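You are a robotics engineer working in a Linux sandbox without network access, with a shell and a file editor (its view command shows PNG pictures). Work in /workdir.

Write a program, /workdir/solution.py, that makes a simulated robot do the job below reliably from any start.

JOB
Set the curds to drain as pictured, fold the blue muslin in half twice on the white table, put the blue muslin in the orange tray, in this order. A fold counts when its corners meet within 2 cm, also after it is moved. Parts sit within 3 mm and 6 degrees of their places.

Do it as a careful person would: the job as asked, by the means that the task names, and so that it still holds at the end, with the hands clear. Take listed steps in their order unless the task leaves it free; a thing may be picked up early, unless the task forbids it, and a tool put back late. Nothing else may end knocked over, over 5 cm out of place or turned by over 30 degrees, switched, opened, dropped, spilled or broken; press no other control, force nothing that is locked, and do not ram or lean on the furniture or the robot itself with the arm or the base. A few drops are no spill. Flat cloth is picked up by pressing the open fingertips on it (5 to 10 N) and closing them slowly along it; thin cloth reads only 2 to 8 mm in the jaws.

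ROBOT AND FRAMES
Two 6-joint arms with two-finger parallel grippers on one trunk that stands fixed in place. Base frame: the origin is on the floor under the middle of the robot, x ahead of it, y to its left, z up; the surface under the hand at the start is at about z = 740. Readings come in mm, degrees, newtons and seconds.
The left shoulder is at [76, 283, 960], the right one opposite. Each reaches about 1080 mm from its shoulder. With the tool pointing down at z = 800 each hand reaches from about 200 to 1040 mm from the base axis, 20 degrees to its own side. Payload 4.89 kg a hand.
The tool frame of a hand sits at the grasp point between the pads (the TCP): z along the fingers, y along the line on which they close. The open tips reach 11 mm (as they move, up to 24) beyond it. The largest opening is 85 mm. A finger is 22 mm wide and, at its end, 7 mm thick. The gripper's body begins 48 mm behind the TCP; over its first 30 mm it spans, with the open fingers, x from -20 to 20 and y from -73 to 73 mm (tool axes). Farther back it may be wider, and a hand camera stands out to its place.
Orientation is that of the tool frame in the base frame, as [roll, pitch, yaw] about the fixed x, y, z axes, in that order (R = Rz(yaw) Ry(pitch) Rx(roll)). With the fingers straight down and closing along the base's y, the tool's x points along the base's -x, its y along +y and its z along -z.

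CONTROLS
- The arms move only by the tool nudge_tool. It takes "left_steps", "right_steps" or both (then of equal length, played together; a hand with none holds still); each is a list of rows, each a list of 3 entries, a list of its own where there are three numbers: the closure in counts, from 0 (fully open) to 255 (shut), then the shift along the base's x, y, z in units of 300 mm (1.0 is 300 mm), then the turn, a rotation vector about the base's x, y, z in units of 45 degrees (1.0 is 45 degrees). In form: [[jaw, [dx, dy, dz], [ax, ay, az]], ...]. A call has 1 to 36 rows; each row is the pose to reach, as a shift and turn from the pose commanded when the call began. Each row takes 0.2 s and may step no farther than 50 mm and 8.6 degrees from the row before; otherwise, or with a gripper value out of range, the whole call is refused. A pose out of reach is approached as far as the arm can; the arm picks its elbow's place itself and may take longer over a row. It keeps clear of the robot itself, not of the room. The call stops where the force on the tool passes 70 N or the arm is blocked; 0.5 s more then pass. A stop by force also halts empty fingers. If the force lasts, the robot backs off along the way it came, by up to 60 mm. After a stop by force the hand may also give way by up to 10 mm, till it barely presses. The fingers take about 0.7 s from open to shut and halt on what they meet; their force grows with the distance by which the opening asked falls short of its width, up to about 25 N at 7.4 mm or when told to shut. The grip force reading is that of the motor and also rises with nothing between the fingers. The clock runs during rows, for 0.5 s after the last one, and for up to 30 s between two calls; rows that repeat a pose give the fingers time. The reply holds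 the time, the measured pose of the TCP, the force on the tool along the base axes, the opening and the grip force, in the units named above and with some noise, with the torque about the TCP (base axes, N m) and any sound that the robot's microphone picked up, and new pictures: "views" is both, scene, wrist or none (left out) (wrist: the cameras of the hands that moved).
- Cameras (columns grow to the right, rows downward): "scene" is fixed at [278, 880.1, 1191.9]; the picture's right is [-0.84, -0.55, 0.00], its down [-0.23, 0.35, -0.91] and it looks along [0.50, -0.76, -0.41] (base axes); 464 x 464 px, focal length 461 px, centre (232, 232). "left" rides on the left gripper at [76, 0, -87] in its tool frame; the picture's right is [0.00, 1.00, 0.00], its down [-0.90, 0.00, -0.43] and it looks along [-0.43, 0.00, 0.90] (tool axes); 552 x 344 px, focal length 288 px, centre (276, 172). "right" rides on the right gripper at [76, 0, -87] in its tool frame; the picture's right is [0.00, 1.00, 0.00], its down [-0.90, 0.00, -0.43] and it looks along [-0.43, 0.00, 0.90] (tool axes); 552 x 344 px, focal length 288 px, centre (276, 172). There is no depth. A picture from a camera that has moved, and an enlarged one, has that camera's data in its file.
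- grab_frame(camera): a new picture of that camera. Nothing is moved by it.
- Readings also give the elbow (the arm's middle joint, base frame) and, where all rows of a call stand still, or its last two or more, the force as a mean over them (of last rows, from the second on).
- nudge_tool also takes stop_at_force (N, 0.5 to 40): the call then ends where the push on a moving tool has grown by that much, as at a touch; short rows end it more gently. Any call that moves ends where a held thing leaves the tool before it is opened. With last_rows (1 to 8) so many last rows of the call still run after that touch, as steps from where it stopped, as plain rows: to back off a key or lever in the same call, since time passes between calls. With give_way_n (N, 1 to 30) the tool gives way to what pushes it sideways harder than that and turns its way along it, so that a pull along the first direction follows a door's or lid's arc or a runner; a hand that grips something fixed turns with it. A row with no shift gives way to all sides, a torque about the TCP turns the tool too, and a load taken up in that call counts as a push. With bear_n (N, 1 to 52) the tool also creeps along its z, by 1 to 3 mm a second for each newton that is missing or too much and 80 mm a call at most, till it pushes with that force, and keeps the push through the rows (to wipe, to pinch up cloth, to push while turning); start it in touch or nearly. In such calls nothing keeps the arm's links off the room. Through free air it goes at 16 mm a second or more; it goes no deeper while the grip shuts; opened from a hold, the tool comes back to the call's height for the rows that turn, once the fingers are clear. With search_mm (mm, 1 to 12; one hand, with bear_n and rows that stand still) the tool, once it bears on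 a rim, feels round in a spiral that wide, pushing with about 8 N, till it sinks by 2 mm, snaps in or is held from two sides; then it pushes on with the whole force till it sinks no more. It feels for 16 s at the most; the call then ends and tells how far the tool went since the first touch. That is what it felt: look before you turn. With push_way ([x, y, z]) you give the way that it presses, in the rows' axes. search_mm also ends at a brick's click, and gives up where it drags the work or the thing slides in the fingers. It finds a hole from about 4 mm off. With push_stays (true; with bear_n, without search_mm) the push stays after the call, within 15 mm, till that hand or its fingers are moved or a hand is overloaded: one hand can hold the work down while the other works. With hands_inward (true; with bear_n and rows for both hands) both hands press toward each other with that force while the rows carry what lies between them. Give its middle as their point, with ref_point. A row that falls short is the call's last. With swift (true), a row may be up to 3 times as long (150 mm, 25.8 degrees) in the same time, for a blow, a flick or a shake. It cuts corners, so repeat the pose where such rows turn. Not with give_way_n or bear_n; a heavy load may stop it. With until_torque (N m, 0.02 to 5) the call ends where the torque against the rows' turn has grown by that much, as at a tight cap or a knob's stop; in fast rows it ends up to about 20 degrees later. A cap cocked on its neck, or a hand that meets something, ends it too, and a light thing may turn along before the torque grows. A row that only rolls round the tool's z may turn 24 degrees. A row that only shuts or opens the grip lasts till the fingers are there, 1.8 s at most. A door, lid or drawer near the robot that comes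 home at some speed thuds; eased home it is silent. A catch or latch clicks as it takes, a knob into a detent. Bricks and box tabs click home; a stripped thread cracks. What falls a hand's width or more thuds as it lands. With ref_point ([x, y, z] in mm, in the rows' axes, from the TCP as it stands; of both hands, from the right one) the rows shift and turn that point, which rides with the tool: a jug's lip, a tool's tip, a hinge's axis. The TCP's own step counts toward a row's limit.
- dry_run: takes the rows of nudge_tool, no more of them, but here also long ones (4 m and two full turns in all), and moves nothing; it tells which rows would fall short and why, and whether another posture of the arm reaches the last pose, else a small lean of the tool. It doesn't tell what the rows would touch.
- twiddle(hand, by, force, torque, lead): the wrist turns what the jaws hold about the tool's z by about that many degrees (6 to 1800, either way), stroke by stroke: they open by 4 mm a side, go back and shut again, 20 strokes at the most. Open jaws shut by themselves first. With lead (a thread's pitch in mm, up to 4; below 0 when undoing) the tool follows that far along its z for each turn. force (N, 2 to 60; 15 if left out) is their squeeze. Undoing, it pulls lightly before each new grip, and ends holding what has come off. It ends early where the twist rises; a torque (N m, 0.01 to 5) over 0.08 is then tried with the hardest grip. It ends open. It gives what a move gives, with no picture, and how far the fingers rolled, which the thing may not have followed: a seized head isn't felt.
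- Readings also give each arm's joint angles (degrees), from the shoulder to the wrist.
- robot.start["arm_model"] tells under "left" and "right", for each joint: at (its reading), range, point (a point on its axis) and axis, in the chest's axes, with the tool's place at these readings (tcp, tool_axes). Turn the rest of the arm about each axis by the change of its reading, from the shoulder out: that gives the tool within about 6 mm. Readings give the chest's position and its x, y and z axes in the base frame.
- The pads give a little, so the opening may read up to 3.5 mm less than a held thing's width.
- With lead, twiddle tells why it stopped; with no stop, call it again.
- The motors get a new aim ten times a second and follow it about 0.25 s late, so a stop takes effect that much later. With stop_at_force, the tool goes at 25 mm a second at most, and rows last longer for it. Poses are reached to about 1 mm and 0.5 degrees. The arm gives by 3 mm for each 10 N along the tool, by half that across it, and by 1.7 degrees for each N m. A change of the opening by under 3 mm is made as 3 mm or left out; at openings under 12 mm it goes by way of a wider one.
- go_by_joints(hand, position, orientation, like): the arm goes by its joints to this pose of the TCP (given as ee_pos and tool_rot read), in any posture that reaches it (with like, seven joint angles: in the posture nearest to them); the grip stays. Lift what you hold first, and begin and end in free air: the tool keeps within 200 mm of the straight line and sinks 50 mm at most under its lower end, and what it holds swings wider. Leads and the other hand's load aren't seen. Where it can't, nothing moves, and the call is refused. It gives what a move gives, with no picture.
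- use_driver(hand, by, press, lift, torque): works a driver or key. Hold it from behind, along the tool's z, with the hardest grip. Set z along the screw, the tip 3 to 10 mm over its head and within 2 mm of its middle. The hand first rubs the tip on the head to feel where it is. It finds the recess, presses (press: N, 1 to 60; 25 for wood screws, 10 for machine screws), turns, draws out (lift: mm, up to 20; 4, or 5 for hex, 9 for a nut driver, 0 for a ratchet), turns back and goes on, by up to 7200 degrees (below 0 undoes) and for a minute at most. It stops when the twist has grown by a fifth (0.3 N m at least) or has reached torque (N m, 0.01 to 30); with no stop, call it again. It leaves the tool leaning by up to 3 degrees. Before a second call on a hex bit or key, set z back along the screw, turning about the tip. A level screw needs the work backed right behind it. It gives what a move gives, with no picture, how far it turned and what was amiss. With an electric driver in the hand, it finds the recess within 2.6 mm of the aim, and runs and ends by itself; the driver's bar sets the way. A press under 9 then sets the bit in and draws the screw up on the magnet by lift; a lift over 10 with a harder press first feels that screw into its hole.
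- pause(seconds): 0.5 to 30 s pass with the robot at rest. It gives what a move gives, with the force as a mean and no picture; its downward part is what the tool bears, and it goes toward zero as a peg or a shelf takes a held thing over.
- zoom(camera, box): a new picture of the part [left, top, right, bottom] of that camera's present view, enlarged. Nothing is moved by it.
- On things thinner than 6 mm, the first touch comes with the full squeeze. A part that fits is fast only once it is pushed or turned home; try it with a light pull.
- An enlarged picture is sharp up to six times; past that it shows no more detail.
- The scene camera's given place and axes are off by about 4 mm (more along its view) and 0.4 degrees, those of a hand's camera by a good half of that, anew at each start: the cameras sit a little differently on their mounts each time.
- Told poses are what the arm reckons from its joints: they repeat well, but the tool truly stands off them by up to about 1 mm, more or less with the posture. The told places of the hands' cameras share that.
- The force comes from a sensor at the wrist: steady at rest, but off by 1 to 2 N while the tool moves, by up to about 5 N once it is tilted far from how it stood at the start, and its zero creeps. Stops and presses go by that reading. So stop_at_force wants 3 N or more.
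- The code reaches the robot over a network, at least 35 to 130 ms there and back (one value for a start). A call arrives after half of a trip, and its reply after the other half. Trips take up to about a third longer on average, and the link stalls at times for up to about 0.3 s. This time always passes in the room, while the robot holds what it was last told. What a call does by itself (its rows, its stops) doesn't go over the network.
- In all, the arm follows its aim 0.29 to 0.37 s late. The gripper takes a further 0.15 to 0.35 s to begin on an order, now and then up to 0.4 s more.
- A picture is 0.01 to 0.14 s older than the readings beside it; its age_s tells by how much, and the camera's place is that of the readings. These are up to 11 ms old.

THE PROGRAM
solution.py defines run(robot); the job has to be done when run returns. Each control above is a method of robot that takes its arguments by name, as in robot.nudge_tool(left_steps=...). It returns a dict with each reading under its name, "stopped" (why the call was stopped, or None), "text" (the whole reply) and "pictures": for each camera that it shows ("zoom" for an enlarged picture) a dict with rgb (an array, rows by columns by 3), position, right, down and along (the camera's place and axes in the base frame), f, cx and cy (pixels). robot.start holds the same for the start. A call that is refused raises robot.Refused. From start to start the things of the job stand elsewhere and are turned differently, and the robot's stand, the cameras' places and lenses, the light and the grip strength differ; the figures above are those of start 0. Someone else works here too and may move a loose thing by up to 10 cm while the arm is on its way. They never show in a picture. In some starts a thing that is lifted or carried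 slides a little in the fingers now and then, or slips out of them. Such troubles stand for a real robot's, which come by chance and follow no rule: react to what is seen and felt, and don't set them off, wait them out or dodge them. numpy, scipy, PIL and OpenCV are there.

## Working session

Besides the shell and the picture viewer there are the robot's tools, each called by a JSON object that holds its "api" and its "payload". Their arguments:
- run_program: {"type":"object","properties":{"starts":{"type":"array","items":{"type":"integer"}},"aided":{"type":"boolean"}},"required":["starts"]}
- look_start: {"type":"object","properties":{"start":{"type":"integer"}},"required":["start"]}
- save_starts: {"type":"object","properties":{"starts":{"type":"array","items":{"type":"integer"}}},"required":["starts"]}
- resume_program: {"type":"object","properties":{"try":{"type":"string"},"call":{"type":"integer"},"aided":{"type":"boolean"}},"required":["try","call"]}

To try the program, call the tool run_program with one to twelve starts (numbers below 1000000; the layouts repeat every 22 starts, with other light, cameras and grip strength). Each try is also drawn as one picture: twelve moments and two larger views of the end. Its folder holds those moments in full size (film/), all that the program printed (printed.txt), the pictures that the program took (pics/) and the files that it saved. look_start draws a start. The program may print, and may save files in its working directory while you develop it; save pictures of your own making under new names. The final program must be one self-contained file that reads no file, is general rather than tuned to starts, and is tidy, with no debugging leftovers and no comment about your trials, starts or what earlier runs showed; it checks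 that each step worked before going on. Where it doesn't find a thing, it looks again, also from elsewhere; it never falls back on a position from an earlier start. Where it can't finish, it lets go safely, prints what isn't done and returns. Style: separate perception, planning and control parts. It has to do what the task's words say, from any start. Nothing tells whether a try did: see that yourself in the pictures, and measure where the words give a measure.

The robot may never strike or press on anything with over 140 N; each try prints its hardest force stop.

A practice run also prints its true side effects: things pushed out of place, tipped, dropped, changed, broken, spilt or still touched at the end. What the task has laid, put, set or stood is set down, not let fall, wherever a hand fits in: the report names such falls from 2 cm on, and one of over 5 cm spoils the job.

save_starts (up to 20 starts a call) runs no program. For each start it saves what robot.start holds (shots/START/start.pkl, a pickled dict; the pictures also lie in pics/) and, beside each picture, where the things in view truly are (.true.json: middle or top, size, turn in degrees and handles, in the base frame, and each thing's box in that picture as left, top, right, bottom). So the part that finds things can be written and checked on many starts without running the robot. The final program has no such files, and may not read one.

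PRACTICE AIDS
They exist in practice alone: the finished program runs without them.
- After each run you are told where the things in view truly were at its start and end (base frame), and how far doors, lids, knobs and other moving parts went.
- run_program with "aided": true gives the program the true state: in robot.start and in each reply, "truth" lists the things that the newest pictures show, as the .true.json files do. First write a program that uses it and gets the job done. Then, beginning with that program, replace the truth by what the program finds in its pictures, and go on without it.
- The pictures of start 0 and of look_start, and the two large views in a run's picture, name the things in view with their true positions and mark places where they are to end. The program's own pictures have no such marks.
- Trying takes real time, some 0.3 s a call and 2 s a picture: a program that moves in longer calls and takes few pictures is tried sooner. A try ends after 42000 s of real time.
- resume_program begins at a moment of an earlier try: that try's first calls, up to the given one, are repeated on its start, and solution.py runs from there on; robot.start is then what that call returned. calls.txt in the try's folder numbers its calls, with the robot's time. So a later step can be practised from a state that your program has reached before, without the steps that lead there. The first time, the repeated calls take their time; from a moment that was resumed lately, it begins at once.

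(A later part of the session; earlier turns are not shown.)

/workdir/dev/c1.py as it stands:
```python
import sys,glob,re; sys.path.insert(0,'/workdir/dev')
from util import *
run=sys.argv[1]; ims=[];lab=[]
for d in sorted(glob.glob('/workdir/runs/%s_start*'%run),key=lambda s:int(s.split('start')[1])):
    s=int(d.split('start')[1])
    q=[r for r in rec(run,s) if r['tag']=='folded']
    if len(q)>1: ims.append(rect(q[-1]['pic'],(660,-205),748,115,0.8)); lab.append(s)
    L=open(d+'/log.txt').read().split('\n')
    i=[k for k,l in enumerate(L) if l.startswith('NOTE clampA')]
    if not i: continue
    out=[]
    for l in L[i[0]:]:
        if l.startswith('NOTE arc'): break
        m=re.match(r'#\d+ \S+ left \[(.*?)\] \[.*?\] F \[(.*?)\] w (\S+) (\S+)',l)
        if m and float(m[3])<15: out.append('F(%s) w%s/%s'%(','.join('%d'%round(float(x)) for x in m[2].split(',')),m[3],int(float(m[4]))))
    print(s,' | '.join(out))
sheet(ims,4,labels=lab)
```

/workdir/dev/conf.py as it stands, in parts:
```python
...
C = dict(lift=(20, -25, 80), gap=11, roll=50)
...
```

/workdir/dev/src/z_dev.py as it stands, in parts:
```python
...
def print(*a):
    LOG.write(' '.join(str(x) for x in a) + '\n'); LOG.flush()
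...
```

{"api": "run_program", "payload": {"starts": [0,1,2,3,4,5,6,7,8,9,10,11], "aided": true}}

```text
start 0: the program ran to its end; ended at 123 s after 74 calls; force stops 0; side effects: none; picture: runs/028_start0/film.png
truly, at the start (base frame, mm): green curd mould middle [851.0, 190.0, 770.0], turned -96.0 degrees; stemmed follower middle [787.0, 323.0, 770.0], turned -85.0 degrees; ring weight middle [772.0, 421.0, 750.0], turned -90.0 degrees; yellow curd mould middle [937.0, 199.0, 770.0], turned -91.0 degrees; stemmed follower middle [772.0, 215.0, 770.0], turned -78.0 degrees; ring weight middle [865.0, 404.0, 750.0], turned -60.0 degrees; red curd mould middle [652.0, 107.0, 770.0], turned -90.0 degrees; stemmed follower middle [888.0, 331.0, 770.0], turned -89.0 degrees; ring weight middle [954.0, 401.0, 750.0], turned -82.0 degrees; pressing bar middle [679.0, 297.0, 746.0], turned -73.0 degrees; blue muslin middle [836.0, -121.0, 740.0], its own corners [[681.0, 38.0, 741.0], [678.0, -265.0, 741.0], [982.0, -273.0, 741.0], [984.0, 29.0, 742.0]], 100% lying open; white table top [950.0, -70.0, 740.0], turned -90.0 degrees; cloth tray top [800.0, -436.0, 744.0], turned -72.0 degrees; orange tray middle [800.0, -436.0, 755.0], turned -72.0 degrees
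truly, at the end (base frame, mm): green curd mould middle [851.0, 190.0, 770.0], turned -96.0 degrees; stemmed follower middle [787.0, 323.0, 770.0], turned -85.0 degrees; ring weight middle [772.0, 421.0, 750.0], turned -90.0 degrees; yellow curd mould middle [937.0, 199.0, 770.0], turned -91.0 degrees; stemmed follower middle [772.0, 215.0, 770.0], turned -78.0 degrees; ring weight middle [865.0, 404.0, 750.0], turned -60.0 degrees; red curd mould middle [652.0, 107.0, 770.0], turned -90.0 degrees; stemmed follower middle [888.0, 331.0, 770.0], turned -89.0 degrees; ring weight middle [954.0, 401.0, 750.0], turned -82.0 degrees; pressing bar middle [679.0, 297.0, 746.0], turned -73.0 degrees; blue muslin middle [799.0, -432.0, 748.0], its own corners [[759.0, -522.0, 746.0], [757.0, -519.0, 746.0], [757.0, -523.0, 745.0], [762.0, -517.0, 750.0]], 27% lying open; white table top [950.0, -70.0, 740.0], turned -90.0 degrees; cloth tray top [800.0, -436.0, 744.0], turned -72.0 degrees; orange tray middle [800.0, -436.0, 755.0], turned -72.0 degrees

start 1: the program ran to its end; ended at 140 s after 76 calls; force stops 0; side effects: none; picture: runs/028_start1/film.png
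truly, at the start (base frame, mm): green curd mould middle [849.0, 198.0, 770.0], turned -85.0 degrees; stemmed follower middle [720.0, 286.0, 770.0], turned -89.0 degrees; ring weight middle [759.0, 383.0, 750.0], turned -80.0 degrees; yellow curd mould middle [942.0, 202.0, 770.0], turned -111.0 degrees; stemmed follower middle [790.0, 273.0, 770.0], turned -89.0 degrees; ring weight middle [845.0, 362.0, 750.0], turned -90.0 degrees; red curd mould middle [758.0, 185.0, 770.0], turned -64.0 degrees; stemmed follower middle [916.0, 291.0, 770.0], turned -80.0 degrees; ring weight middle [954.0, 367.0, 750.0], turned -109.0 degrees; pressing bar middle [657.0, 266.0, 746.0], turned -92.0 degrees; blue muslin middle [836.0, -121.0, 740.0], its own corners [[681.0, 38.0, 741.0], [678.0, -265.0, 741.0], [982.0, -273.0, 741.0], [984.0, 29.0, 742.0]], 100% lying open; white table top [950.0, -70.0, 740.0], turned -90.0 degrees; cloth tray top [919.0, -432.0, 744.0], turned -94.0 degrees
truly, at the end (base frame, mm): green curd mould middle [849.0, 198.0, 770.0], turned -85.0 degrees; stemmed follower middle [720.0, 286.0, 770.0], turned -89.0 degrees; ring weight middle [759.0, 383.0, 750.0], turned -80.0 degrees; yellow curd mould middle [942.0, 202.0, 770.0], turned -111.0 degrees; stemmed follower middle [790.0, 273.0, 770.0], turned -89.0 degrees; ring weight middle [845.0, 362.0, 750.0], turned -90.0 degrees; red curd mould middle [758.0, 185.0, 770.0], turned -64.0 degrees; stemmed follower middle [916.0, 291.0, 770.0], turned -80.0 degrees; ring weight middle [954.0, 367.0, 750.0], turned -109.0 degrees; pressing bar middle [657.0, 266.0, 746.0], turned -92.0 degrees; blue muslin middle [914.0, -434.0, 750.0], its own corners [[840.0, -487.0, 750.0], [847.0,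 -493.0, 748.0], [846.0, -495.0, 745.0], [853.0, -502.0, 747.0]], 25% lying open; white table top [950.0, -70.0, 740.0], turned -90.0 degrees; cloth tray top [919.0, -432.0, 744.0], turned -94.0 degrees; orange tray middle [919.0, -432.0, 755.0], turned -94.0 degrees

start 2: the program ran to its end; ended at 126 s after 74 calls; force stops 0; side effects: none; picture: runs/028_start2/film.png
truly, at the start (base frame, mm): green curd mould middle [851.0, 185.0, 770.0], turned -101.0 degrees; stemmed follower middle [767.0, 240.0, 770.0], turned -111.0 degrees; ring weight middle [766.0, 361.0, 750.0], turned -80.0 degrees; yellow curd mould middle [939.0, 213.0, 770.0], turned -82.0 degrees; stemmed follower middle [842.0, 299.0, 770.0], turned -86.0 degrees; ring weight middle [844.0, 393.0, 750.0], turned -66.0 degrees; red curd mould middle [676.0, 99.0, 770.0], turned -75.0 degrees; stemmed follower middle [952.0, 295.0, 770.0], turned -97.0 degrees; ring weight middle [936.0, 370.0, 750.0], turned -78.0 degrees; pressing bar middle [689.0, 309.0, 746.0], turned -84.0 degrees; blue muslin middle [836.0, -121.0, 740.0], its own corners [[681.0, 38.0, 741.0], [678.0, -265.0, 741.0], [982.0, -273.0, 741.0], [984.0, 29.0, 742.0]], 100% lying open; white table top [950.0, -70.0, 740.0], turned -90.0 degrees; cloth tray top [947.0, -468.0, 744.0], turned -124.0 degrees
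truly, at the end (base frame, mm): green curd mould middle [851.0, 185.0, 770.0], turned -101.0 degrees; stemmed follower middle [767.0, 240.0, 770.0], turned -111.0 degrees; ring weight middle [766.0, 361.0, 750.0], turned -80.0 degrees; yellow curd mould middle [939.0, 213.0, 770.0], turned -82.0 degrees; stemmed follower middle [842.0, 299.0, 770.0], turned -86.0 degrees; ring weight middle [844.0, 393.0, 750.0], turned -66.0 degrees; red curd mould middle [676.0, 99.0, 770.0], turned -75.0 degrees; stemmed follower middle [952.0, 295.0, 770.0], turned -97.0 degrees; ring weight middle [936.0, 370.0, 750.0], turned -78.0 degrees; pressing bar middle [689.0, 309.0, 746.0], turned -84.0 degrees; blue muslin middle [936.0, -463.0, 748.0], its own corners [[963.0, -562.0, 745.0], [952.0, -554.0, 746.0], [955.0, -555.0, 745.0], [958.0, -551.0, 749.0]], 27% lying open; white table top [950.0, -70.0, 740.0], turned -90.0 degrees; cloth tray top [947.0, -468.0, 744.0], turned -124.0 degrees; orange tray middle [947.0, -468.0, 755.0], turned -124.0 degrees

start 3: the program ran to its end; ended at 161 s after 80 calls; force stops 0; side effects: none; picture: runs/028_start3/film.png
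truly, at the start (base frame, mm): green curd mould middle [847.0, 181.0, 770.0], turned -78.0 degrees; stemmed follower middle [749.0, 284.0, 770.0], turned -84.0 degrees; ring weight middle [766.0, 387.0, 750.0], turned -63.0 degrees; yellow curd mould middle [938.0, 202.0, 770.0], turned -104.0 degrees; stemmed follower middle [874.0, 311.0, 770.0], turned -86.0 degrees; ring weight middle [855.0, 408.0, 750.0], turned -119.0 degrees; red curd mould middle [752.0, 192.0, 770.0], turned -90.0 degrees; stemmed follower middle [1021.0, 283.0, 770.0], turned -80.0 degrees; ring weight middle [956.0, 383.0, 750.0], turned -77.0 degrees; pressing bar middle [682.0, 245.0, 746.0], turned -85.0 degrees; blue muslin middle [836.0, -121.0, 740.0], its own corners [[681.0, 38.0, 741.0], [678.0, -265.0, 741.0], [982.0, -273.0, 741.0], [984.0, 29.0, 742.0]], 100% lying open; white table top [950.0, -70.0, 740.0], turned -90.0 degrees; cloth tray top [867.0, -447.0, 744.0], turned -114.0 degrees; old wedge middle [717.0, 764.0, 752.0], turned 10.0 degrees; mustard portion middle [600.0, 765.0, 752.0], turned -90.0 degrees
truly, at the end (base frame, mm): green curd mould middle [847.0, 181.0, 770.0], turned -78.0 degrees; stemmed follower middle [749.0, 284.0, 770.0], turned -84.0 degrees; ring weight middle [766.0, 387.0, 750.0], turned -63.0 degrees; yellow curd mould middle [938.0, 202.0, 770.0], turned -104.0 degrees; stemmed follower middle [874.0, 311.0, 770.0], turned -86.0 degrees; ring weight middle [855.0, 408.0, 750.0], turned -119.0 degrees; red curd mould middle [752.0, 192.0, 770.0], turned -90.0 degrees; stemmed follower middle [1021.0, 283.0, 770.0], turned -80.0 degrees; ring weight middle [956.0, 383.0, 750.0], turned -77.0 degrees; pressing bar middle [682.0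, 245.0, 746.0], turned -85.0 degrees; blue muslin middle [863.0, -446.0, 747.0], its own corners [[769.0, -481.0, 746.0], [775.0, -472.0, 746.0], [771.0, -475.0, 745.0], [779.0, -480.0, 749.0]], 27% lying open; white table top [950.0, -70.0, 740.0], turned -90.0 degrees; cloth tray top [867.0, -447.0, 744.0], turned -114.0 degrees; orange tray middle [867.0, -447.0, 755.0], turned -114.0 degrees

start 4: the program ran to its end; ended at 140 s after 72 calls; force stops 0; side effects: none; picture: runs/028_start4/film.png
truly, at the start (base frame, mm): green curd mould middle [850.0, 182.0, 770.0], turned -93.0 degrees; stemmed follower middle [752.0, 331.0, 770.0], turned -62.0 degrees; ring weight middle [841.0, 433.0, 750.0], turned -109.0 degrees; yellow curd mould middle [941.0, 187.0, 770.0], turned -105.0 degrees; stemmed follower middle [855.0, 262.0, 770.0], turned -91.0 degrees; ring weight middle [864.0, 361.0, 750.0], turned -74.0 degrees; red curd mould middle [765.0, 194.0, 770.0], turned -88.0 degrees; stemmed follower middle [945.0, 280.0, 770.0], turned -70.0 degrees; ring weight middle [970.0, 400.0, 750.0], turned -108.0 degrees; pressing bar middle [661.0, 228.0, 746.0], turned -76.0 degrees; blue muslin middle [836.0, -121.0, 740.0], its own corners [[681.0, 38.0, 741.0], [678.0, -265.0, 741.0], [982.0, -273.0, 741.0], [984.0, 30.0, 742.0]], 100% lying open; white table top [950.0, -70.0, 740.0], turned -90.0 degrees; cloth tray top [872.0, -462.0, 744.0], turned -65.0 degrees
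truly, at the end (base frame, mm): green curd mould middle [850.0, 182.0, 770.0], turned -93.0 degrees; stemmed follower middle [752.0, 331.0, 770.0], turned -62.0 degrees; ring weight middle [841.0, 433.0, 750.0], turned -109.0 degrees; yellow curd mould middle [941.0, 187.0, 770.0], turned -105.0 degrees; stemmed follower middle [855.0, 262.0, 770.0], turned -91.0 degrees; ring weight middle [864.0, 361.0, 750.0], turned -74.0 degrees; red curd mould middle [765.0, 194.0, 770.0], turned -88.0 degrees; stemmed follower middle [945.0, 280.0, 770.0], turned -70.0 degrees; ring weight middle [970.0, 400.0, 750.0], turned -108.0 degrees; pressing bar middle [661.0, 228.0, 746.0], turned -76.0 degrees; blue muslin middle [875.0, -464.0, 748.0], its own corners [[823.0, -541.0, 756.0], [827.0, -538.0, 749.0], [827.0, -542.0, 748.0], [835.0, -555.0, 754.0]], 27% lying open; white table top [950.0, -70.0, 740.0], turned -90.0 degrees; cloth tray top [872.0, -462.0, 744.0], turned -65.0 degrees; orange tray middle [872.0, -462.0, 755.0], turned -65.0 degrees

start 5: the program ran to its end; ended at 124 s after 72 calls; force stops 0; side effects: none; picture: runs/028_start5/film.png
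truly, at the start (base frame, mm): green curd mould middle [851.0, 174.0, 770.0], turned -85.0 degrees; stemmed follower middle [766.0, 305.0, 770.0], turned -88.0 degrees; ring weight middle [817.0, 431.0, 750.0], turned -87.0 degrees; yellow curd mould middle [956.0, 181.0, 770.0], turned -68.0 degrees; stemmed follower middle [853.0, 277.0, 770.0], turned -88.0 degrees; ring weight middle [877.0, 357.0, 750.0], turned -95.0 degrees; red curd mould middle [756.0, 189.0, 770.0], turned -116.0 degrees; stemmed follower middle [937.0, 280.0, 770.0], turned -80.0 degrees; ring weight middle [957.0, 356.0, 750.0], turned -86.0 degrees; pressing bar middle [651.0, 303.0, 746.0], turned -95.0 degrees; blue muslin middle [836.0, -121.0, 740.0], its own corners [[681.0, 38.0, 741.0], [678.0, -265.0, 741.0], [982.0, -273.0, 741.0], [984.0, 29.0, 742.0]], 100% lying open; white table top [950.0, -70.0, 740.0], turned -90.0 degrees; cloth tray top [883.0, -441.0, 744.0], turned -122.0 degrees; orange tray middle [883.0, -441.0, 755.0], turned -122.0 degrees
truly, at the end (base frame, mm): green curd mould middle [851.0, 174.0, 770.0], turned -85.0 degrees; stemmed follower middle [766.0, 305.0, 770.0], turned -88.0 degrees; ring weight middle [817.0, 431.0, 750.0], turned -87.0 degrees; yellow curd mould middle [956.0, 181.0, 770.0], turned -68.0 degrees; stemmed follower middle [853.0, 277.0, 770.0], turned -88.0 degrees; ring weight middle [877.0, 357.0, 750.0], turned -95.0 degrees; red curd mould middle [756.0, 189.0, 770.0], turned -116.0 degrees; stemmed follower middle [937.0, 280.0, 770.0], turned -80.0 degrees; ring weight middle [957.0, 356.0, 750.0], turned -86.0 degrees; pressing bar middle [651.0, 303.0, 746.0], turned -95.0 degrees; blue muslin middle [877.0,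 -446.0, 748.0], its own corners [[901.0, -543.0, 746.0], [900.0, -537.0, 746.0], [902.0, -541.0, 745.0], [900.0, -534.0, 749.0]], 27% lying open; white table top [950.0, -70.0, 740.0], turned -90.0 degrees; cloth tray top [883.0, -441.0, 744.0], turned -122.0 degrees; orange tray middle [883.0, -441.0, 755.0], turned -122.0 degrees

start 6: the program ran to its end; ended at 126 s after 74 calls; force stops 0; side effects: none; picture: runs/028_start6/film.png
truly, at the start (base frame, mm): green curd mould middle [840.0, 195.0, 770.0], turned -87.0 degrees; stemmed follower middle [778.0, 302.0, 770.0], turned -106.0 degrees; ring weight middle [783.0, 402.0, 750.0], turned -92.0 degrees; yellow curd mould middle [949.0, 184.0, 770.0], turned -100.0 degrees; stemmed follower middle [878.0, 339.0, 770.0], turned -91.0 degrees; ring weight middle [867.0, 416.0, 750.0], turned -71.0 degrees; red curd mould middle [761.0, 195.0, 770.0], turned -80.0 degrees; stemmed follower middle [938.0, 259.0, 770.0], turned -90.0 degrees; ring weight middle [962.0, 377.0, 750.0], turned -114.0 degrees; pressing bar middle [661.0, 225.0, 746.0], turned -87.0 degrees; blue muslin middle [836.0, -121.0, 740.0], its own corners [[681.0, 38.0, 741.0], [678.0, -265.0, 741.0], [982.0, -273.0, 741.0], [984.0, 29.0, 742.0]], 100% lying open; white table top [950.0, -70.0, 740.0], turned -90.0 degrees; cloth tray top [820.0, -440.0, 744.0], turned -105.0 degrees; mustard portion middle [600.0, 765.0, 752.0], turned -90.0 degrees
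truly, at the end (base frame, mm): green curd mould middle [840.0, 195.0, 770.0], turned -87.0 degrees; stemmed follower middle [778.0, 302.0, 770.0], turned -106.0 degrees; ring weight middle [783.0, 402.0, 750.0], turned -92.0 degrees; yellow curd mould middle [949.0, 184.0, 770.0], turned -100.0 degrees; stemmed follower middle [878.0, 339.0, 770.0], turned -91.0 degrees; ring weight middle [867.0, 416.0, 750.0], turned -71.0 degrees; red curd mould middle [761.0, 195.0, 770.0], turned -80.0 degrees; stemmed follower middle [938.0, 259.0, 770.0], turned -90.0 degrees; ring weight middle [962.0, 377.0, 750.0], turned -114.0 degrees; pressing bar middle [661.0, 225.0, 746.0], turned -87.0 degrees; blue muslin middle [812.0, -437.0, 749.0], its own corners [[728.0, -476.0, 747.0], [736.0, -481.0, 746.0], [734.0, -485.0, 745.0], [737.0, -494.0, 745.0]], 26% lying open; white table top [950.0, -70.0, 740.0], turned -90.0 degrees; cloth tray top [820.0, -440.0, 744.0], turned -105.0 degrees; orange tray middle [820.0, -440.0, 755.0], turned -105.0 degrees

start 7: the program ran to its end; ended at 128 s after 74 calls; force stops 0; side effects: none; picture: runs/028_start7/film.png
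truly, at the start (base frame, mm): green curd mould middle [847.0, 216.0, 770.0], turned -88.0 degrees; stemmed follower middle [755.0, 280.0, 770.0], turned -100.0 degrees; ring weight middle [864.0, 441.0, 750.0], turned -77.0 degrees; yellow curd mould middle [936.0, 212.0, 770.0], turned -105.0 degrees; stemmed follower middle [857.0, 341.0, 770.0], turned -81.0 degrees; ring weight middle [756.0, 361.0, 750.0], turned -81.0 degrees; red curd mould middle [660.0, 95.0, 770.0], turned -75.0 degrees; stemmed follower middle [1011.0, 325.0, 770.0], turned -99.0 degrees; ring weight middle [921.0, 378.0, 750.0], turned -90.0 degrees; pressing bar middle [686.0, 258.0, 746.0], turned -93.0 degrees; blue muslin middle [836.0, -121.0, 740.0], its own corners [[681.0, 38.0, 741.0], [678.0, -265.0, 741.0], [982.0, -273.0, 741.0], [984.0, 29.0, 742.0]], 100% lying open; white table top [950.0, -70.0, 740.0], turned -90.0 degrees; cloth tray top [937.0, -432.0, 744.0], turned -76.0 degrees
truly, at the end (base frame, mm): green curd mould middle [847.0, 216.0, 770.0], turned -88.0 degrees; stemmed follower middle [755.0, 280.0, 770.0], turned -100.0 degrees; ring weight middle [864.0, 441.0, 750.0], turned -77.0 degrees; yellow curd mould middle [936.0, 212.0, 770.0], turned -105.0 degrees; stemmed follower middle [857.0, 341.0, 770.0], turned -81.0 degrees; ring weight middle [756.0, 361.0, 750.0], turned -81.0 degrees; red curd mould middle [660.0, 95.0, 770.0], turned -75.0 degrees; stemmed follower middle [1011.0, 325.0, 770.0], turned -99.0 degrees; ring weight middle [921.0, 378.0, 750.0], turned -90.0 degrees; pressing bar middle [686.0, 258.0, 746.0], turned -93.0 degrees; blue muslin middle [935.0, -432.0, 748.0], its own corners [[882.0, -505.0, 747.0], [889.0,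 -513.0, 746.0], [887.0, -516.0, 745.0], [898.0, -515.0, 746.0]], 26% lying open; white table top [950.0, -70.0, 740.0], turned -90.0 degrees; cloth tray top [937.0, -432.0, 744.0], turned -76.0 degrees; orange tray middle [937.0, -432.0, 755.0], turned -76.0 degrees

start 8: the program ran to its end; ended at 134 s after 74 calls; force stops 0; side effects: none; picture: runs/028_start8/film.png
truly, at the start (base frame, mm): green curd mould middle [840.0, 215.0, 770.0], turned -90.0 degrees; stemmed follower middle [771.0, 309.0, 770.0], turned -79.0 degrees; ring weight middle [791.0, 405.0, 750.0], turned -107.0 degrees; yellow curd mould middle [938.0, 185.0, 770.0], turned -110.0 degrees; stemmed follower middle [854.0, 304.0, 770.0], turned -89.0 degrees; ring weight middle [855.0, 388.0, 750.0], turned -91.0 degrees; red curd mould middle [752.0, 208.0, 770.0], turned -106.0 degrees; stemmed follower middle [962.0, 296.0, 770.0], turned -91.0 degrees; ring weight middle [929.0, 385.0, 750.0], turned -115.0 degrees; pressing bar middle [666.0, 274.0, 746.0], turned -93.0 degrees; blue muslin middle [836.0, -121.0, 740.0], its own corners [[681.0, 38.0, 741.0], [678.0, -265.0, 741.0], [982.0, -273.0, 741.0], [984.0, 29.0, 742.0]], 100% lying open; white table top [950.0, -70.0, 740.0], turned -90.0 degrees; cloth tray top [786.0, -426.0, 744.0], turned -103.0 degrees; old wedge middle [717.0, 764.0, 752.0], turned 10.0 degrees
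truly, at the end (base frame, mm): green curd mould middle [840.0, 215.0, 770.0], turned -90.0 degrees; stemmed follower middle [771.0, 309.0, 770.0], turned -79.0 degrees; ring weight middle [791.0, 405.0, 750.0], turned -107.0 degrees; yellow curd mould middle [938.0, 185.0, 770.0], turned -110.0 degrees; stemmed follower middle [854.0, 304.0, 770.0], turned -89.0 degrees; ring weight middle [855.0, 388.0, 750.0], turned -91.0 degrees; red curd mould middle [752.0, 208.0, 770.0], turned -106.0 degrees; stemmed follower middle [962.0, 296.0, 770.0], turned -91.0 degrees; ring weight middle [929.0, 385.0, 750.0], turned -115.0 degrees; pressing bar middle [666.0, 274.0, 746.0], turned -93.0 degrees; blue muslin middle [785.0, -427.0, 748.0], its own corners [[704.0, -479.0, 747.0], [704.0, -480.0, 746.0], [701.0, -483.0, 745.0], [711.0, -477.0, 752.0]], 27% lying open; white table top [950.0, -70.0, 740.0], turned -90.0 degrees; cloth tray top [786.0, -426.0, 744.0], turned -103.0 degrees; orange tray middle [786.0, -426.0, 755.0], turned -103.0 degrees

start 9: the program ran to its end; ended at 146 s after 72 calls; force stops 0; side effects: none; picture: runs/028_start9/film.png
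truly, at the start (base frame, mm): green curd mould middle [847.0, 211.0, 770.0], turned -101.0 degrees; stemmed follower middle [758.0, 229.0, 770.0], turned -94.0 degrees; ring weight middle [883.0, 439.0, 750.0], turned -85.0 degrees; yellow curd mould middle [959.0, 184.0, 770.0], turned -78.0 degrees; stemmed follower middle [819.0, 326.0, 770.0], turned -100.0 degrees; ring weight middle [807.0, 405.0, 750.0], turned -82.0 degrees; red curd mould middle [663.0, 91.0, 770.0], turned -89.0 degrees; stemmed follower middle [960.0, 285.0, 770.0], turned -85.0 degrees; ring weight middle [920.0, 363.0, 750.0], turned -70.0 degrees; pressing bar middle [657.0, 274.0, 746.0], turned -100.0 degrees; blue muslin middle [836.0, -121.0, 740.0], its own corners [[681.0, 38.0, 741.0], [678.0, -265.0, 741.0], [982.0, -273.0, 741.0], [984.0, 29.0, 742.0]], 100% lying open; white table top [950.0, -70.0, 740.0], turned -90.0 degrees; cloth tray top [873.0, -448.0, 744.0], turned -76.0 degrees; mustard portion middle [600.0, 765.0, 752.0], turned -90.0 degrees
truly, at the end (base frame, mm): green curd mould middle [847.0, 211.0, 770.0], turned -101.0 degrees; stemmed follower middle [758.0, 229.0, 770.0], turned -94.0 degrees; ring weight middle [883.0, 439.0, 750.0], turned -85.0 degrees; yellow curd mould middle [959.0, 184.0, 770.0], turned -78.0 degrees; stemmed follower middle [819.0, 326.0, 770.0], turned -100.0 degrees; ring weight middle [807.0, 405.0, 750.0], turned -82.0 degrees; red curd mould middle [663.0, 91.0, 770.0], turned -89.0 degrees; stemmed follower middle [960.0, 285.0, 770.0], turned -85.0 degrees; ring weight middle [920.0, 363.0, 750.0], turned -70.0 degrees; pressing bar middle [657.0, 274.0, 746.0], turned -100.0 degrees; blue muslin middle [862.0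, -450.0, 749.0], its own corners [[814.0, -539.0, 746.0], [815.0, -531.0, 745.0], [817.0, -535.0, 745.0], [817.0, -529.0, 750.0]], 26% lying open; white table top [950.0, -70.0, 740.0], turned -90.0 degrees; cloth tray top [873.0, -448.0, 744.0], turned -76.0 degrees; orange tray middle [873.0, -448.0, 755.0], turned -76.0 degrees

start 10: the program ran to its end; ended at 130 s after 74 calls; force stops 0; side effects: none; picture: runs/028_start10/film.png
truly, at the start (base frame, mm): green curd mould middle [854.0, 186.0, 770.0], turned -90.0 degrees; stemmed follower middle [781.0, 291.0, 770.0], turned -109.0 degrees; ring weight middle [848.0, 442.0, 750.0], turned -80.0 degrees; yellow curd mould middle [950.0, 187.0, 770.0], turned -105.0 degrees; stemmed follower middle [861.0, 289.0, 770.0], turned -99.0 degrees; ring weight middle [783.0, 366.0, 750.0], turned -81.0 degrees; red curd mould middle [755.0, 205.0, 770.0], turned -89.0 degrees; stemmed follower middle [955.0, 281.0, 770.0], turned -83.0 degrees; ring weight middle [957.0, 375.0, 750.0], turned -82.0 degrees; pressing bar middle [634.0, 242.0, 746.0], turned -91.0 degrees; blue muslin middle [836.0, -121.0, 740.0], its own corners [[681.0, 38.0, 741.0], [678.0, -265.0, 741.0], [982.0, -273.0, 741.0], [984.0, 29.0, 742.0]], 100% lying open; white table top [950.0, -70.0, 740.0], turned -90.0 degrees; cloth tray top [800.0, -442.0, 744.0], turned -120.0 degrees
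truly, at the end (base frame, mm): green curd mould middle [854.0, 186.0, 770.0], turned -90.0 degrees; stemmed follower middle [781.0, 291.0, 770.0], turned -109.0 degrees; ring weight middle [848.0, 442.0, 750.0], turned -80.0 degrees; yellow curd mould middle [950.0, 187.0, 770.0], turned -105.0 degrees; stemmed follower middle [861.0, 289.0, 770.0], turned -99.0 degrees; ring weight middle [783.0, 366.0, 750.0], turned -81.0 degrees; red curd mould middle [755.0, 205.0, 770.0], turned -89.0 degrees; stemmed follower middle [955.0, 281.0, 770.0], turned -83.0 degrees; ring weight middle [957.0, 375.0, 750.0], turned -82.0 degrees; pressing bar middle [634.0, 242.0, 746.0], turned -91.0 degrees; blue muslin middle [792.0, -433.0, 748.0], its own corners [[824.0, -528.0, 746.0], [818.0, -522.0, 746.0], [821.0, -524.0, 745.0], [818.0, -522.0, 749.0]], 27% lying open; white table top [950.0, -70.0, 740.0], turned -90.0 degrees; cloth tray top [800.0, -442.0, 744.0], turned -120.0 degrees; orange tray middle [800.0, -442.0, 755.0], turned -120.0 degrees

start 11: the program ran to its end; ended at 129 s after 74 calls; force stops 0; side effects: none; picture: runs/028_start11/film.png
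truly, at the start (base frame, mm): green curd mould middle [847.0, 177.0, 770.0], turned -102.0 degrees; stemmed follower middle [771.0, 298.0, 770.0], turned -83.0 degrees; ring weight middle [823.0, 436.0, 750.0], turned -67.0 degrees; yellow curd mould middle [931.0, 188.0, 770.0], turned -95.0 degrees; stemmed follower middle [854.0, 266.0, 770.0], turned -86.0 degrees; ring weight middle [760.0, 368.0, 750.0], turned -81.0 degrees; red curd mould middle [752.0, 218.0, 770.0], turned -98.0 degrees; stemmed follower middle [957.0, 306.0, 770.0], turned -71.0 degrees; ring weight middle [950.0, 411.0, 750.0], turned -82.0 degrees; pressing bar middle [665.0, 287.0, 746.0], turned -103.0 degrees; blue muslin middle [836.0, -121.0, 740.0], its own corners [[681.0, 38.0, 741.0], [678.0, -265.0, 741.0], [982.0, -273.0, 741.0], [984.0, 29.0, 742.0]], 100% lying open; white table top [950.0, -70.0, 740.0], turned -90.0 degrees; cloth tray top [846.0, -437.0, 744.0], turned -125.0 degrees
truly, at the end (base frame, mm): green curd mould middle [847.0, 177.0, 770.0], turned -102.0 degrees; stemmed follower middle [771.0, 298.0, 770.0], turned -83.0 degrees; ring weight middle [823.0, 436.0, 750.0], turned -67.0 degrees; yellow curd mould middle [931.0, 188.0, 770.0], turned -95.0 degrees; stemmed follower middle [854.0, 266.0, 770.0], turned -86.0 degrees; ring weight middle [760.0, 368.0, 750.0], turned -81.0 degrees; red curd mould middle [752.0, 218.0, 770.0], turned -98.0 degrees; stemmed follower middle [957.0, 306.0, 770.0], turned -71.0 degrees; ring weight middle [950.0, 411.0, 750.0], turned -82.0 degrees; pressing bar middle [665.0, 287.0, 746.0], turned -103.0 degrees; blue muslin middle [840.0, -435.0, 748.0], its own corners [[867.0, -530.0, 746.0], [860.0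, -529.0, 746.0], [864.0, -533.0, 745.0], [868.0, -523.0, 749.0]], 27% lying open; white table top [950.0, -70.0, 740.0], turned -90.0 degrees; cloth tray top [846.0, -437.0, 744.0], turned -125.0 degrees; orange tray middle [846.0, -437.0, 755.0], turned -125.0 degrees
```

```bash
cd /workdir && python3 dev/st.py 028 fold1,pinchB,mid,open,fold2,clamp4,hang,gape,end | sed 's/| fold1[^|]*//; s/{[^}]*}//; s/dB([^)]*)//'; python3 dev/c1.py 028; grep -h "Not done" runs/028*/log.txt; for s in 0 1 2 3 4 5 6 7 8 9 10 11; do echo $s $(grep -h "^TRAY\|^RIM" runs/028_start$s/log.txt | cut -c1-40| tr -s ' ' | tr '\n' ';'); done
```

```text
0:  | pinchB B+(2,6) w2.9 | B+(2,4) | B+(4,2) | open *22* e(1,0,19) | fold2 *9* e(0,-2,4) B(-14,-6) dA(-3,-3,-8)  | clamp4 *6* e(-2,-2,2) w3.5 | hang *6* e(2,0,1) w3.3 | gape *5* e(1,0,3) | end *9* e(4,2,2) top765
1:  | pinchB B+(2,6) w2.3 | B+(2,4) | B+(3,1) | open *24* e(1,-3,20) | fold2 *19* e(0,-4,15) B(-17,-4) dA(-9,5,1)  | clamp4 *15* e(-6,0,4) w4.1 | hang *16* e(-2,2,6) w3.2 | gape *18* e(-2,-3,4) | end *20* e(0,0,2) top764
2:  | pinchB B+(0,4) w2.4 | B+(0,4) | B+(-1,8) | open *24* e(2,-6,21) | fold2 *13* e(-1,-8,4) B(-19,-5) dA(-4,-5,-11)  | clamp4 *14* e(-1,-8,4) w3.6 | hang *12* e(4,0,6) w3.2 | gape *14* e(8,-4,4) | end *14* e(7,-2,2) top766
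3:  | pinchB B+(2,2) w2.0 | B+(2,1) | B+(2,5) | open *18* e(2,-4,16) | fold2 *11* e(0,-6,5) B(-16,-2) dA(-5,-3,-3)  | clamp4 *10* e(0,-6,3) w3.2 | hang *10* e(0,-6,4) w2.8 | gape *12* e(-1,-8,3) | end *11* e(1,-7,2) top764
4:  | pinchB B+(3,2) w8.8 | B+(3,-1) | B+(2,0) | open *25* e(0,-8,22) | fold2 *21* e(-3,-10,14) B(-19,-5) dA(-6,12,3)  | clamp4 *23* e(-9,-8,7) w3.2 | hang *22* e(2,-2,14) w2.9 | gape *23* e(2,-10,8) | end *19* e(2,-8,6) top768
5:  | pinchB B+(1,4) w4.8 | B+(2,3) | B+(0,2) | open *23* e(0,0,20) | fold2 *13* e(-4,0,4) B(-18,-6) dA(-2,-4,-12)  | clamp4 *7* e(-4,-1,4) w3.6 | hang *7* e(-1,2,4) w3.2 | gape *8* e(-1,0,5) | end *10* e(0,0,2) top769
6:  | pinchB B+(2,5) w2.1 | B+(2,5) | B+(3,2) | open *25* e(-2,-5,22) | fold2 *12* e(-4,-4,8) B(-16,-5) dA(-6,5,-1)  | clamp4 *14* e(-6,-5,6) w3.6 | hang *14* e(0,-2,8) w3.2 | gape *16* e(-4,-6,6) | end *20* e(-2,-2,0) top767
7:  | pinchB B+(2,2) w2.7 | B+(2,0) | B+(4,-3) | open *20* e(2,2,18) | fold2 *10* e(-2,2,4) B(-14,0) dA(-8,5,1)  | clamp4 *13* e(-3,2,1) w4.1 | hang *14* e(-1,4,1) w3.1 | gape *16* e(-1,0,2) | end *19* e(2,4,1) top764
8:  | pinchB B+(2,2) w6.4 | B+(2,0) | B+(4,-9) | open *25* e(2,8,18) | fold2 *14* e(2,6,5) B(-14,-5) dA(-3,-4,-6)  | clamp4 *7* e(0,4,1) w3.5 | hang *7* e(0,3,-2) w2.9 | gape *8* e(2,4,2) | end *14* e(5,4,4) top773
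9:  | pinchB B+(0,5) w4.8 | B+(1,4) | B+(0,3) | open *25* e(-2,1,22) | fold2 *12* e(-5,0,3) B(-18,-8) dA(-1,-5,-11)  | clamp4 *9* e(-5,-2,5) w3.7 | hang *8* e(0,2,5) w3.3 | gape *9* e(0,-1,6) | end *11* e(0,-1,3) top767
10:  | pinchB B+(1,4) w2.4 | B+(1,4) | B+(1,4) | open *24* e(0,-2,21) | fold2 *11* e(-1,-5,4) B(-16,-6) dA(-1,-3,-10)  | clamp4 *10* e(-3,-6,4) w3.2 | hang *9* e(3,0,6) w2.7 | gape *10* e(2,-2,5) | end *9* e(2,-2,2) top770
11:  | pinchB B+(2,1) w3.5 | B+(2,1) | B+(2,0) | open *21* e(4,0,18) | fold2 *10* e(2,-2,5) B(-15,-4) dA(-2,-1,-7)  | clamp4 *7* e(2,-3,2) w3.8 | hang *5* e(2,0,0) w3.2 | gape *6* e(4,0,0) | end *11* e(6,4,2) top771
0 F(-3,2,7) w2.9/5 | F(-2,0,-1) w2.9/6 | F(-2,0,0) w2.9/6
1 F(-1,2,6) w2.3/20 | F(0,1,-1) w2.3/20 | F(-2,-1,0) w2.3/20
2 F(-1,2,6) w2.4/10 | F(-1,0,0) w2.4/10 | F(-2,0,0) w2.4/10
3 F(0,1,8) w2.0/28 | F(0,-1,0) w2.0/28 | F(-2,-1,0) w2.0/28
4 F(-2,2,7) w8.8/29 | F(-1,1,0) w8.5/28 | F(-2,0,2) w2.0/9
5 F(-1,2,8) w4.8/4 | F(0,0,0) w2.0/31 | F(-2,-1,-1) w2.0/32
6 F(-1,2,8) w2.1/33 | F(0,0,0) w2.1/32 | F(-2,-1,0) w2.1/32
7 F(0,2,5) w2.7/5 | F(0,1,-1) w2.4/5 | F(-2,0,1) w2.4/6
8 F(-3,2,7) w6.4/8 | F(0,0,-1) w1.7/26 | F(0,0,2) w1.7/25
9 F(-1,1,7) w4.8/4 | F(-1,0,0) w1.9/30 | F(-3,-1,-1) w1.9/30
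10 F(0,2,6) w2.4/18 | F(0,0,0) w2.4/18 | F(-2,-1,0) w2.4/18
11 F(0,2,6) w3.5/4 | F(-1,1,0) w2.6/2 | F(-1,0,1) w2.9/3
0 TRAY 0.44 [ 800. -434. 770.] 19.0;TRAY 0.55 [ 796. -436. 770.] 17.0;RIM 12 12.0;TRAY 0.88 [ 798. -436. 770.] 19.0;TRAY 0.88 [ 798. -436. 770.] 19.0;
1 TRAY 0.47 [ 910. -434. 770.] -5.0;TRAY 0.53 [ 914. -432. 770.] -5.0;RIM 5 4.0;TRAY 0.88 [ 918. -430. 770.] -5.0;TRAY 0.88 [ 918. -430. 770.] -5.0;
2 TRAY 0.44 [ 934. -460. 770.] -33.0;TRAY 0.55 [ 938. -462. 770.] -35.0;RIM 18 18.0;TRAY 0.86 [ 942. -468. 770.] -33.0;TRAY 0.86 [ 942. -468. 770.] -33.0;
3 TRAY 0.57 [ 860. -442. 770.] -25.0;RIM 6 3.0;TRAY 0.59 [ 860. -442. 770.] -25.0;RIM 6 3.0;TRAY 0.6 [ 860. -442. 770.] -25.0;RIM 6 3.0;TRAY 0.87 [ 864. -446. 770.] -25.0;TRAY 0.87 [ 864. -446. 770.] -25.0;
4 TRAY 0.52 [ 868. -462. 770.] 25.0;RIM 17 17.0;TRAY 0.87 [ 870. -462. 770.] 25.0;TRAY 0.87 [ 870. -462. 770.] 25.0;
5 TRAY 0.57 [ 876. -442. 770.] -33.0;RIM 13 13.0;TRAY 0.87 [ 886. -444. 770.] -33.0;TRAY 0.87 [ 886. -444. 770.] -33.0;
6 TRAY 0.59 [ 814. -438. 770.] -17.0;TRAY 0.57 [ 812. -438. 770.] -17.0;RIM 14 12.0;TRAY 0.85 [ 816. -440. 770.] -15.0;TRAY 0.85 [ 816. -440. 770.] -15.0;
7 TRAY 0.45 [ 926. -432. 770.] 13.0;TRAY 0.56 [ 932. -430. 770.] 13.0;RIM 8 8.0;TRAY 0.88 [ 934. -432. 770.] 13.0;TRAY 0.88 [ 934. -432. 770.] 13.0;
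8 TRAY 0.54 [ 786. -432. 770.] -13.0;TRAY 0.59 [ 780. -430. 770.] -15.0;RIM 18 13.0;TRAY 0.87 [ 788. -428. 770.] -13.0;TRAY 0.87 [ 788. -428. 770.] -13.0;
9 TRAY 0.54 [ 866. -446. 770.] 13.0;RIM 9 9.0;TRAY 0.86 [ 870. -446. 770.] 15.0;TRAY 0.86 [ 870. -446. 770.] 15.0;
10 TRAY 0.49 [ 794. -436. 770.] -31.0;TRAY 0.52 [ 792. -434. 770.] -29.0;RIM 14 13.0;TRAY 0.87 [ 794. -442. 770.] -29.0;TRAY 0.87 [ 794. -442. 770.] -29.0;
11 TRAY 0.59 [ 840. -438. 770.] -35.0;RIM 14 14.0;TRAY 0.82 [ 846. -438. 770.] -35.0;TRAY 0.82 [ 846. -438. 770.] -35.0;
```

View /workdir/dev/g.png

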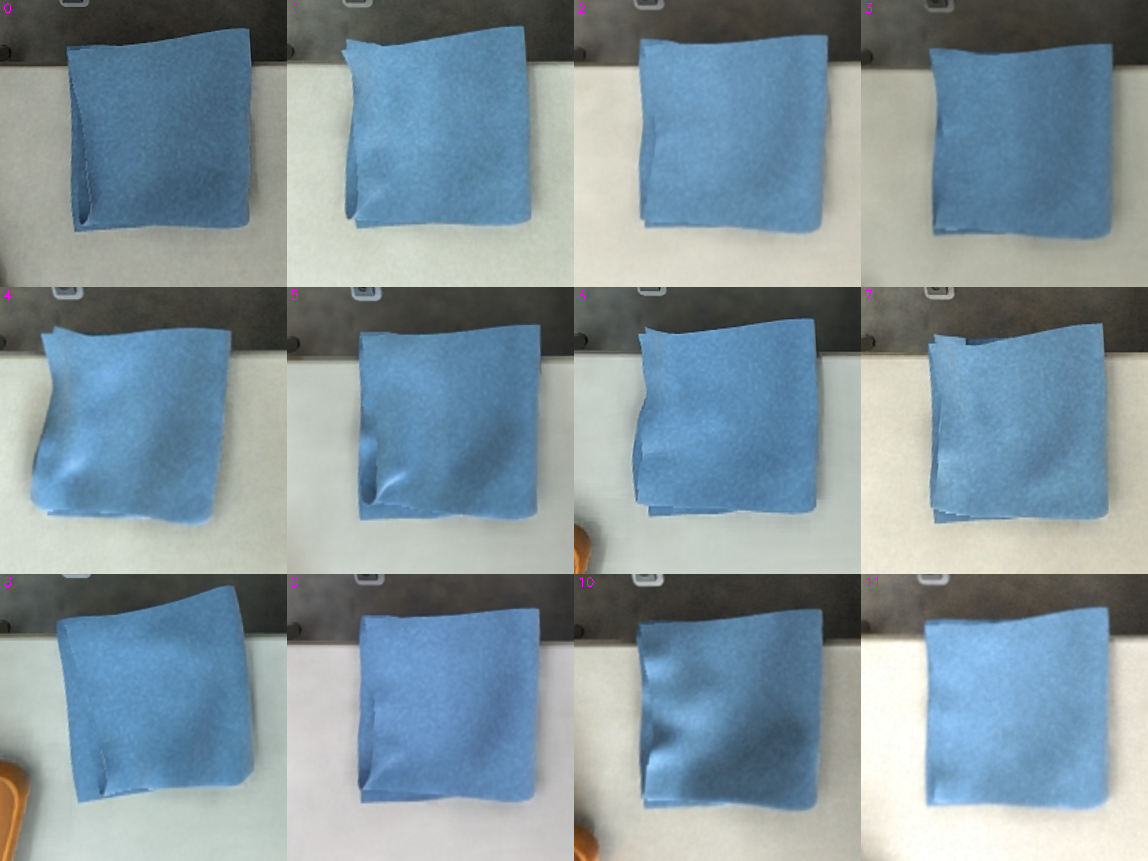

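```bash
cd /workdir && cat > dev/c3.py <<'E'
import sys,glob,json,numpy as np
f=lambda v:'('+','.join('%d'%round(x) for x in v)+')'
for run in sys.argv[1].split(','):
  for d in sorted(glob.glob('/workdir/runs/%s_start*'%run),key=lambda s:int(s.split('start')[1])):
    out=[]
    for l in open(d+'/log.txt'):
        if not l.startswith('NOTE'): continue
        _,tag,j=l.split(' ',2); C,top,w,F=json.loads(j); C=np.array(C)
        if tag in ('clampA','pinchB','arc','open','fold2','clamp4'): out.append('%s%s%s'%(tag[:2],f(C[0]-C[3]),'w%.1f'%w[1] if tag in('clampA','arc') else ''))
    print(run,d.split('start')[1],' '.join(out))
E
python3 dev/c3.py 027,028
```

```text
027 0 cl(-3,6,2)w2.0 pi(-2,5,4) ar(-4,1,2)w2.0 op(-4,-2,-2) fo(-2,-5,-7) cl(-1,-5,1)
027 1 cl(-4,6,3)w2.0 pi(-2,4,5) ar(-4,1,2)w2.0 op(-3,4,-2) fo(-4,4,-3) cl(-2,5,-1)
027 2 cl(-5,5,3)w2.0 pi(-4,4,6) ar(-5,0,3)w2.4 op(-6,-1,1) fo(-8,-2,-3) cl(-5,-2,2)
027 3 cl(-4,6,2)w2.0 pi(-2,5,5) ar(-4,0,2)w2.0 op(-5,-1,0) fo(-7,-1,-5) cl(-4,-2,2)
027 4 cl(-4,5,3)w2.0 pi(-3,3,5) ar(-5,1,2)w2.0 op(-4,-1,-1) fo(-1,-1,-9) cl(-1,-2,1)
027 5 cl(-4,6,3)w2.0 pi(-3,4,4) ar(-4,0,2)w2.0 op(-6,0,-1) fo(-6,2,-2) cl(-9,12,-1)
027 6 cl(-3,7,2)w2.1 pi(-2,4,4) ar(-3,0,2)w2.1 op(-4,-3,-3) fo(-1,-4,-11) cl(3,-4,-2)
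027 7 cl(-4,6,3)w2.0 pi(-3,4,5) ar(-5,1,3)w2.0 op(-4,3,-1) fo(-6,5,1) cl(-5,12,-3)
027 8 cl(-3,6,2)w2.0 pi(-2,5,4) ar(-4,1,2)w2.0 op(-2,0,-2) fo(0,-2,-9) cl(0,-2,0)
027 9 cl(-3,6,2)w1.9 pi(-2,4,4) ar(-3,0,2)w1.9 op(-5,2,1) fo(-7,3,0) cl(-8,12,-1)
027 10 cl(-3,6,2)w2.0 pi(-2,5,5) ar(-3,0,2)w2.0 op(-4,-2,-1) fo(-2,-3,-9) cl(-1,-4,1)
027 11 cl(-4,6,3)w1.9 pi(-3,4,5) ar(-5,0,2)w1.9 op(-5,0,-2) fo(-2,-2,-9) cl(-1,-3,0)
028 0 cl(-3,7,2)w2.0 pi(-2,5,5) ar(-4,0,1)w2.0 op(-5,-2,-1) fo(-3,-3,-8) cl(-2,-3,1)
028 1 cl(-4,6,3)w2.0 pi(-3,4,5) ar(-4,0,3)w2.0 op(-7,4,3) fo(-9,5,1) cl(-8,13,0)
028 2 cl(-4,6,2)w2.0 pi(-2,3,5) ar(-5,0,2)w2.0 op(-6,-3,0) fo(-4,-5,-11) cl(-3,-6,2)
028 3 cl(-3,6,3)w2.0 pi(-2,2,5) ar(-4,-1,2)w2.0 op(-5,-2,0) fo(-5,-3,-3) cl(-3,-3,1)
028 4 cl(-5,5,3)w2.0 pi(-4,4,5) ar(-5,3,2)w2.0 op(-4,11,3) fo(-6,12,3) cl(-2,19,-5)
028 5 cl(-4,6,3)w2.0 pi(-2,4,4) ar(-4,0,2)w2.0 op(-5,-3,-1) fo(-2,-4,-12) cl(-1,-5,1)
028 6 cl(-4,7,2)w2.1 pi(-1,4,5) ar(-3,-1,1)w2.1 op(-3,3,-2) fo(-6,5,-1) cl(-7,12,-2)
028 7 cl(-3,6,2)w2.0 pi(-1,3,6) ar(-4,-1,2)w2.0 op(-6,4,3) fo(-8,5,1) cl(-7,11,0)
028 8 cl(-3,6,2)w2.0 pi(-2,4,5) ar(-4,0,2)w2.0 op(-5,-1,-3) fo(-3,-4,-6) cl(-3,-3,1)
028 9 cl(-4,6,3)w1.9 pi(-4,4,5) ar(-5,1,2)w1.9 op(-6,-2,-1) fo(-1,-5,-11) cl(0,-7,1)
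028 10 cl(-4,6,2)w2.0 pi(-3,3,5) ar(-5,2,2)w2.0 op(-4,0,-2) fo(-1,-3,-10) cl(3,-4,-2)
028 11 cl(-3,6,3)w1.9 pi(-2,2,6) ar(-4,2,2)w1.9 op(-3,0,0) fo(-2,-1,-7) cl(-2,-2,1)
```

```bash
cd /workdir && for s in 1 4 6 7; do grep -B4 "NOTE arc" runs/028_start$s/log.txt | grep '^#' | cut -c1-120; done; sed -n 44,56p runs/028_start1/calls.txt | cut -c1-100
```

```text
#51 96.1 left [707.8, -221.7, 777.8] [-179.7, 0.1, -179.8] F [-2.1, -1.1, 0.3] w 2.3 20.2  
#51 96.1 right [577.5, -254.0, 768.3] [119.8, -0.2, 89.8] F [2.1, 3.1, 0.7] w 2.0 28.2  
#49 99.2 left [709.3, -225.1, 778.7] [-179.4, 0.7, -179.4] F [-2.0, -0.2, 2.2] w 2.0 9.4  
#49 99.2 right [578.6, -254.4, 768.4] [119.8, -0.2, 90.2] F [4.5, -0.1, -0.3] w 2.0 31.1  
#49 84.7 left [707.7, -226.5, 777.8] [-179.3, 0.8, 179.9] F [-1.8, -0.7, -0.4] w 2.1 32.4  
#49 84.7 right [575.5, -255.8, 768.6] [119.8, 0.0, 90.1] F [0.9, 2.3, -2.5] w 2.1 33.5  
#49 86.4 left [708.4, -219.5, 778.0] [179.9, 0.1, -179.5] F [-1.7, -0.4, 0.6] w 2.4 6.3  
#49 86.4 right [577.8, -253.3, 768.0] [119.8, 0.0, 90.5] F [0.7, 3.0, -0.2] w 2.0 35.8  
44 83.7 s nudge_tool
45 83.7 s zoom
46 85.5 s nudge_tool
47 88.8 s nudge_tool
48 88.9 s zoom
49 90.7 s nudge_tool
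50 90.8 s zoom
51 96.1 s nudge_tool
52 96.2 s zoom
53 97.8 s nudge_tool
54 97.8 s zoom
55 99.8 s nudge_tool
56 101.8 s nudge_tool
```

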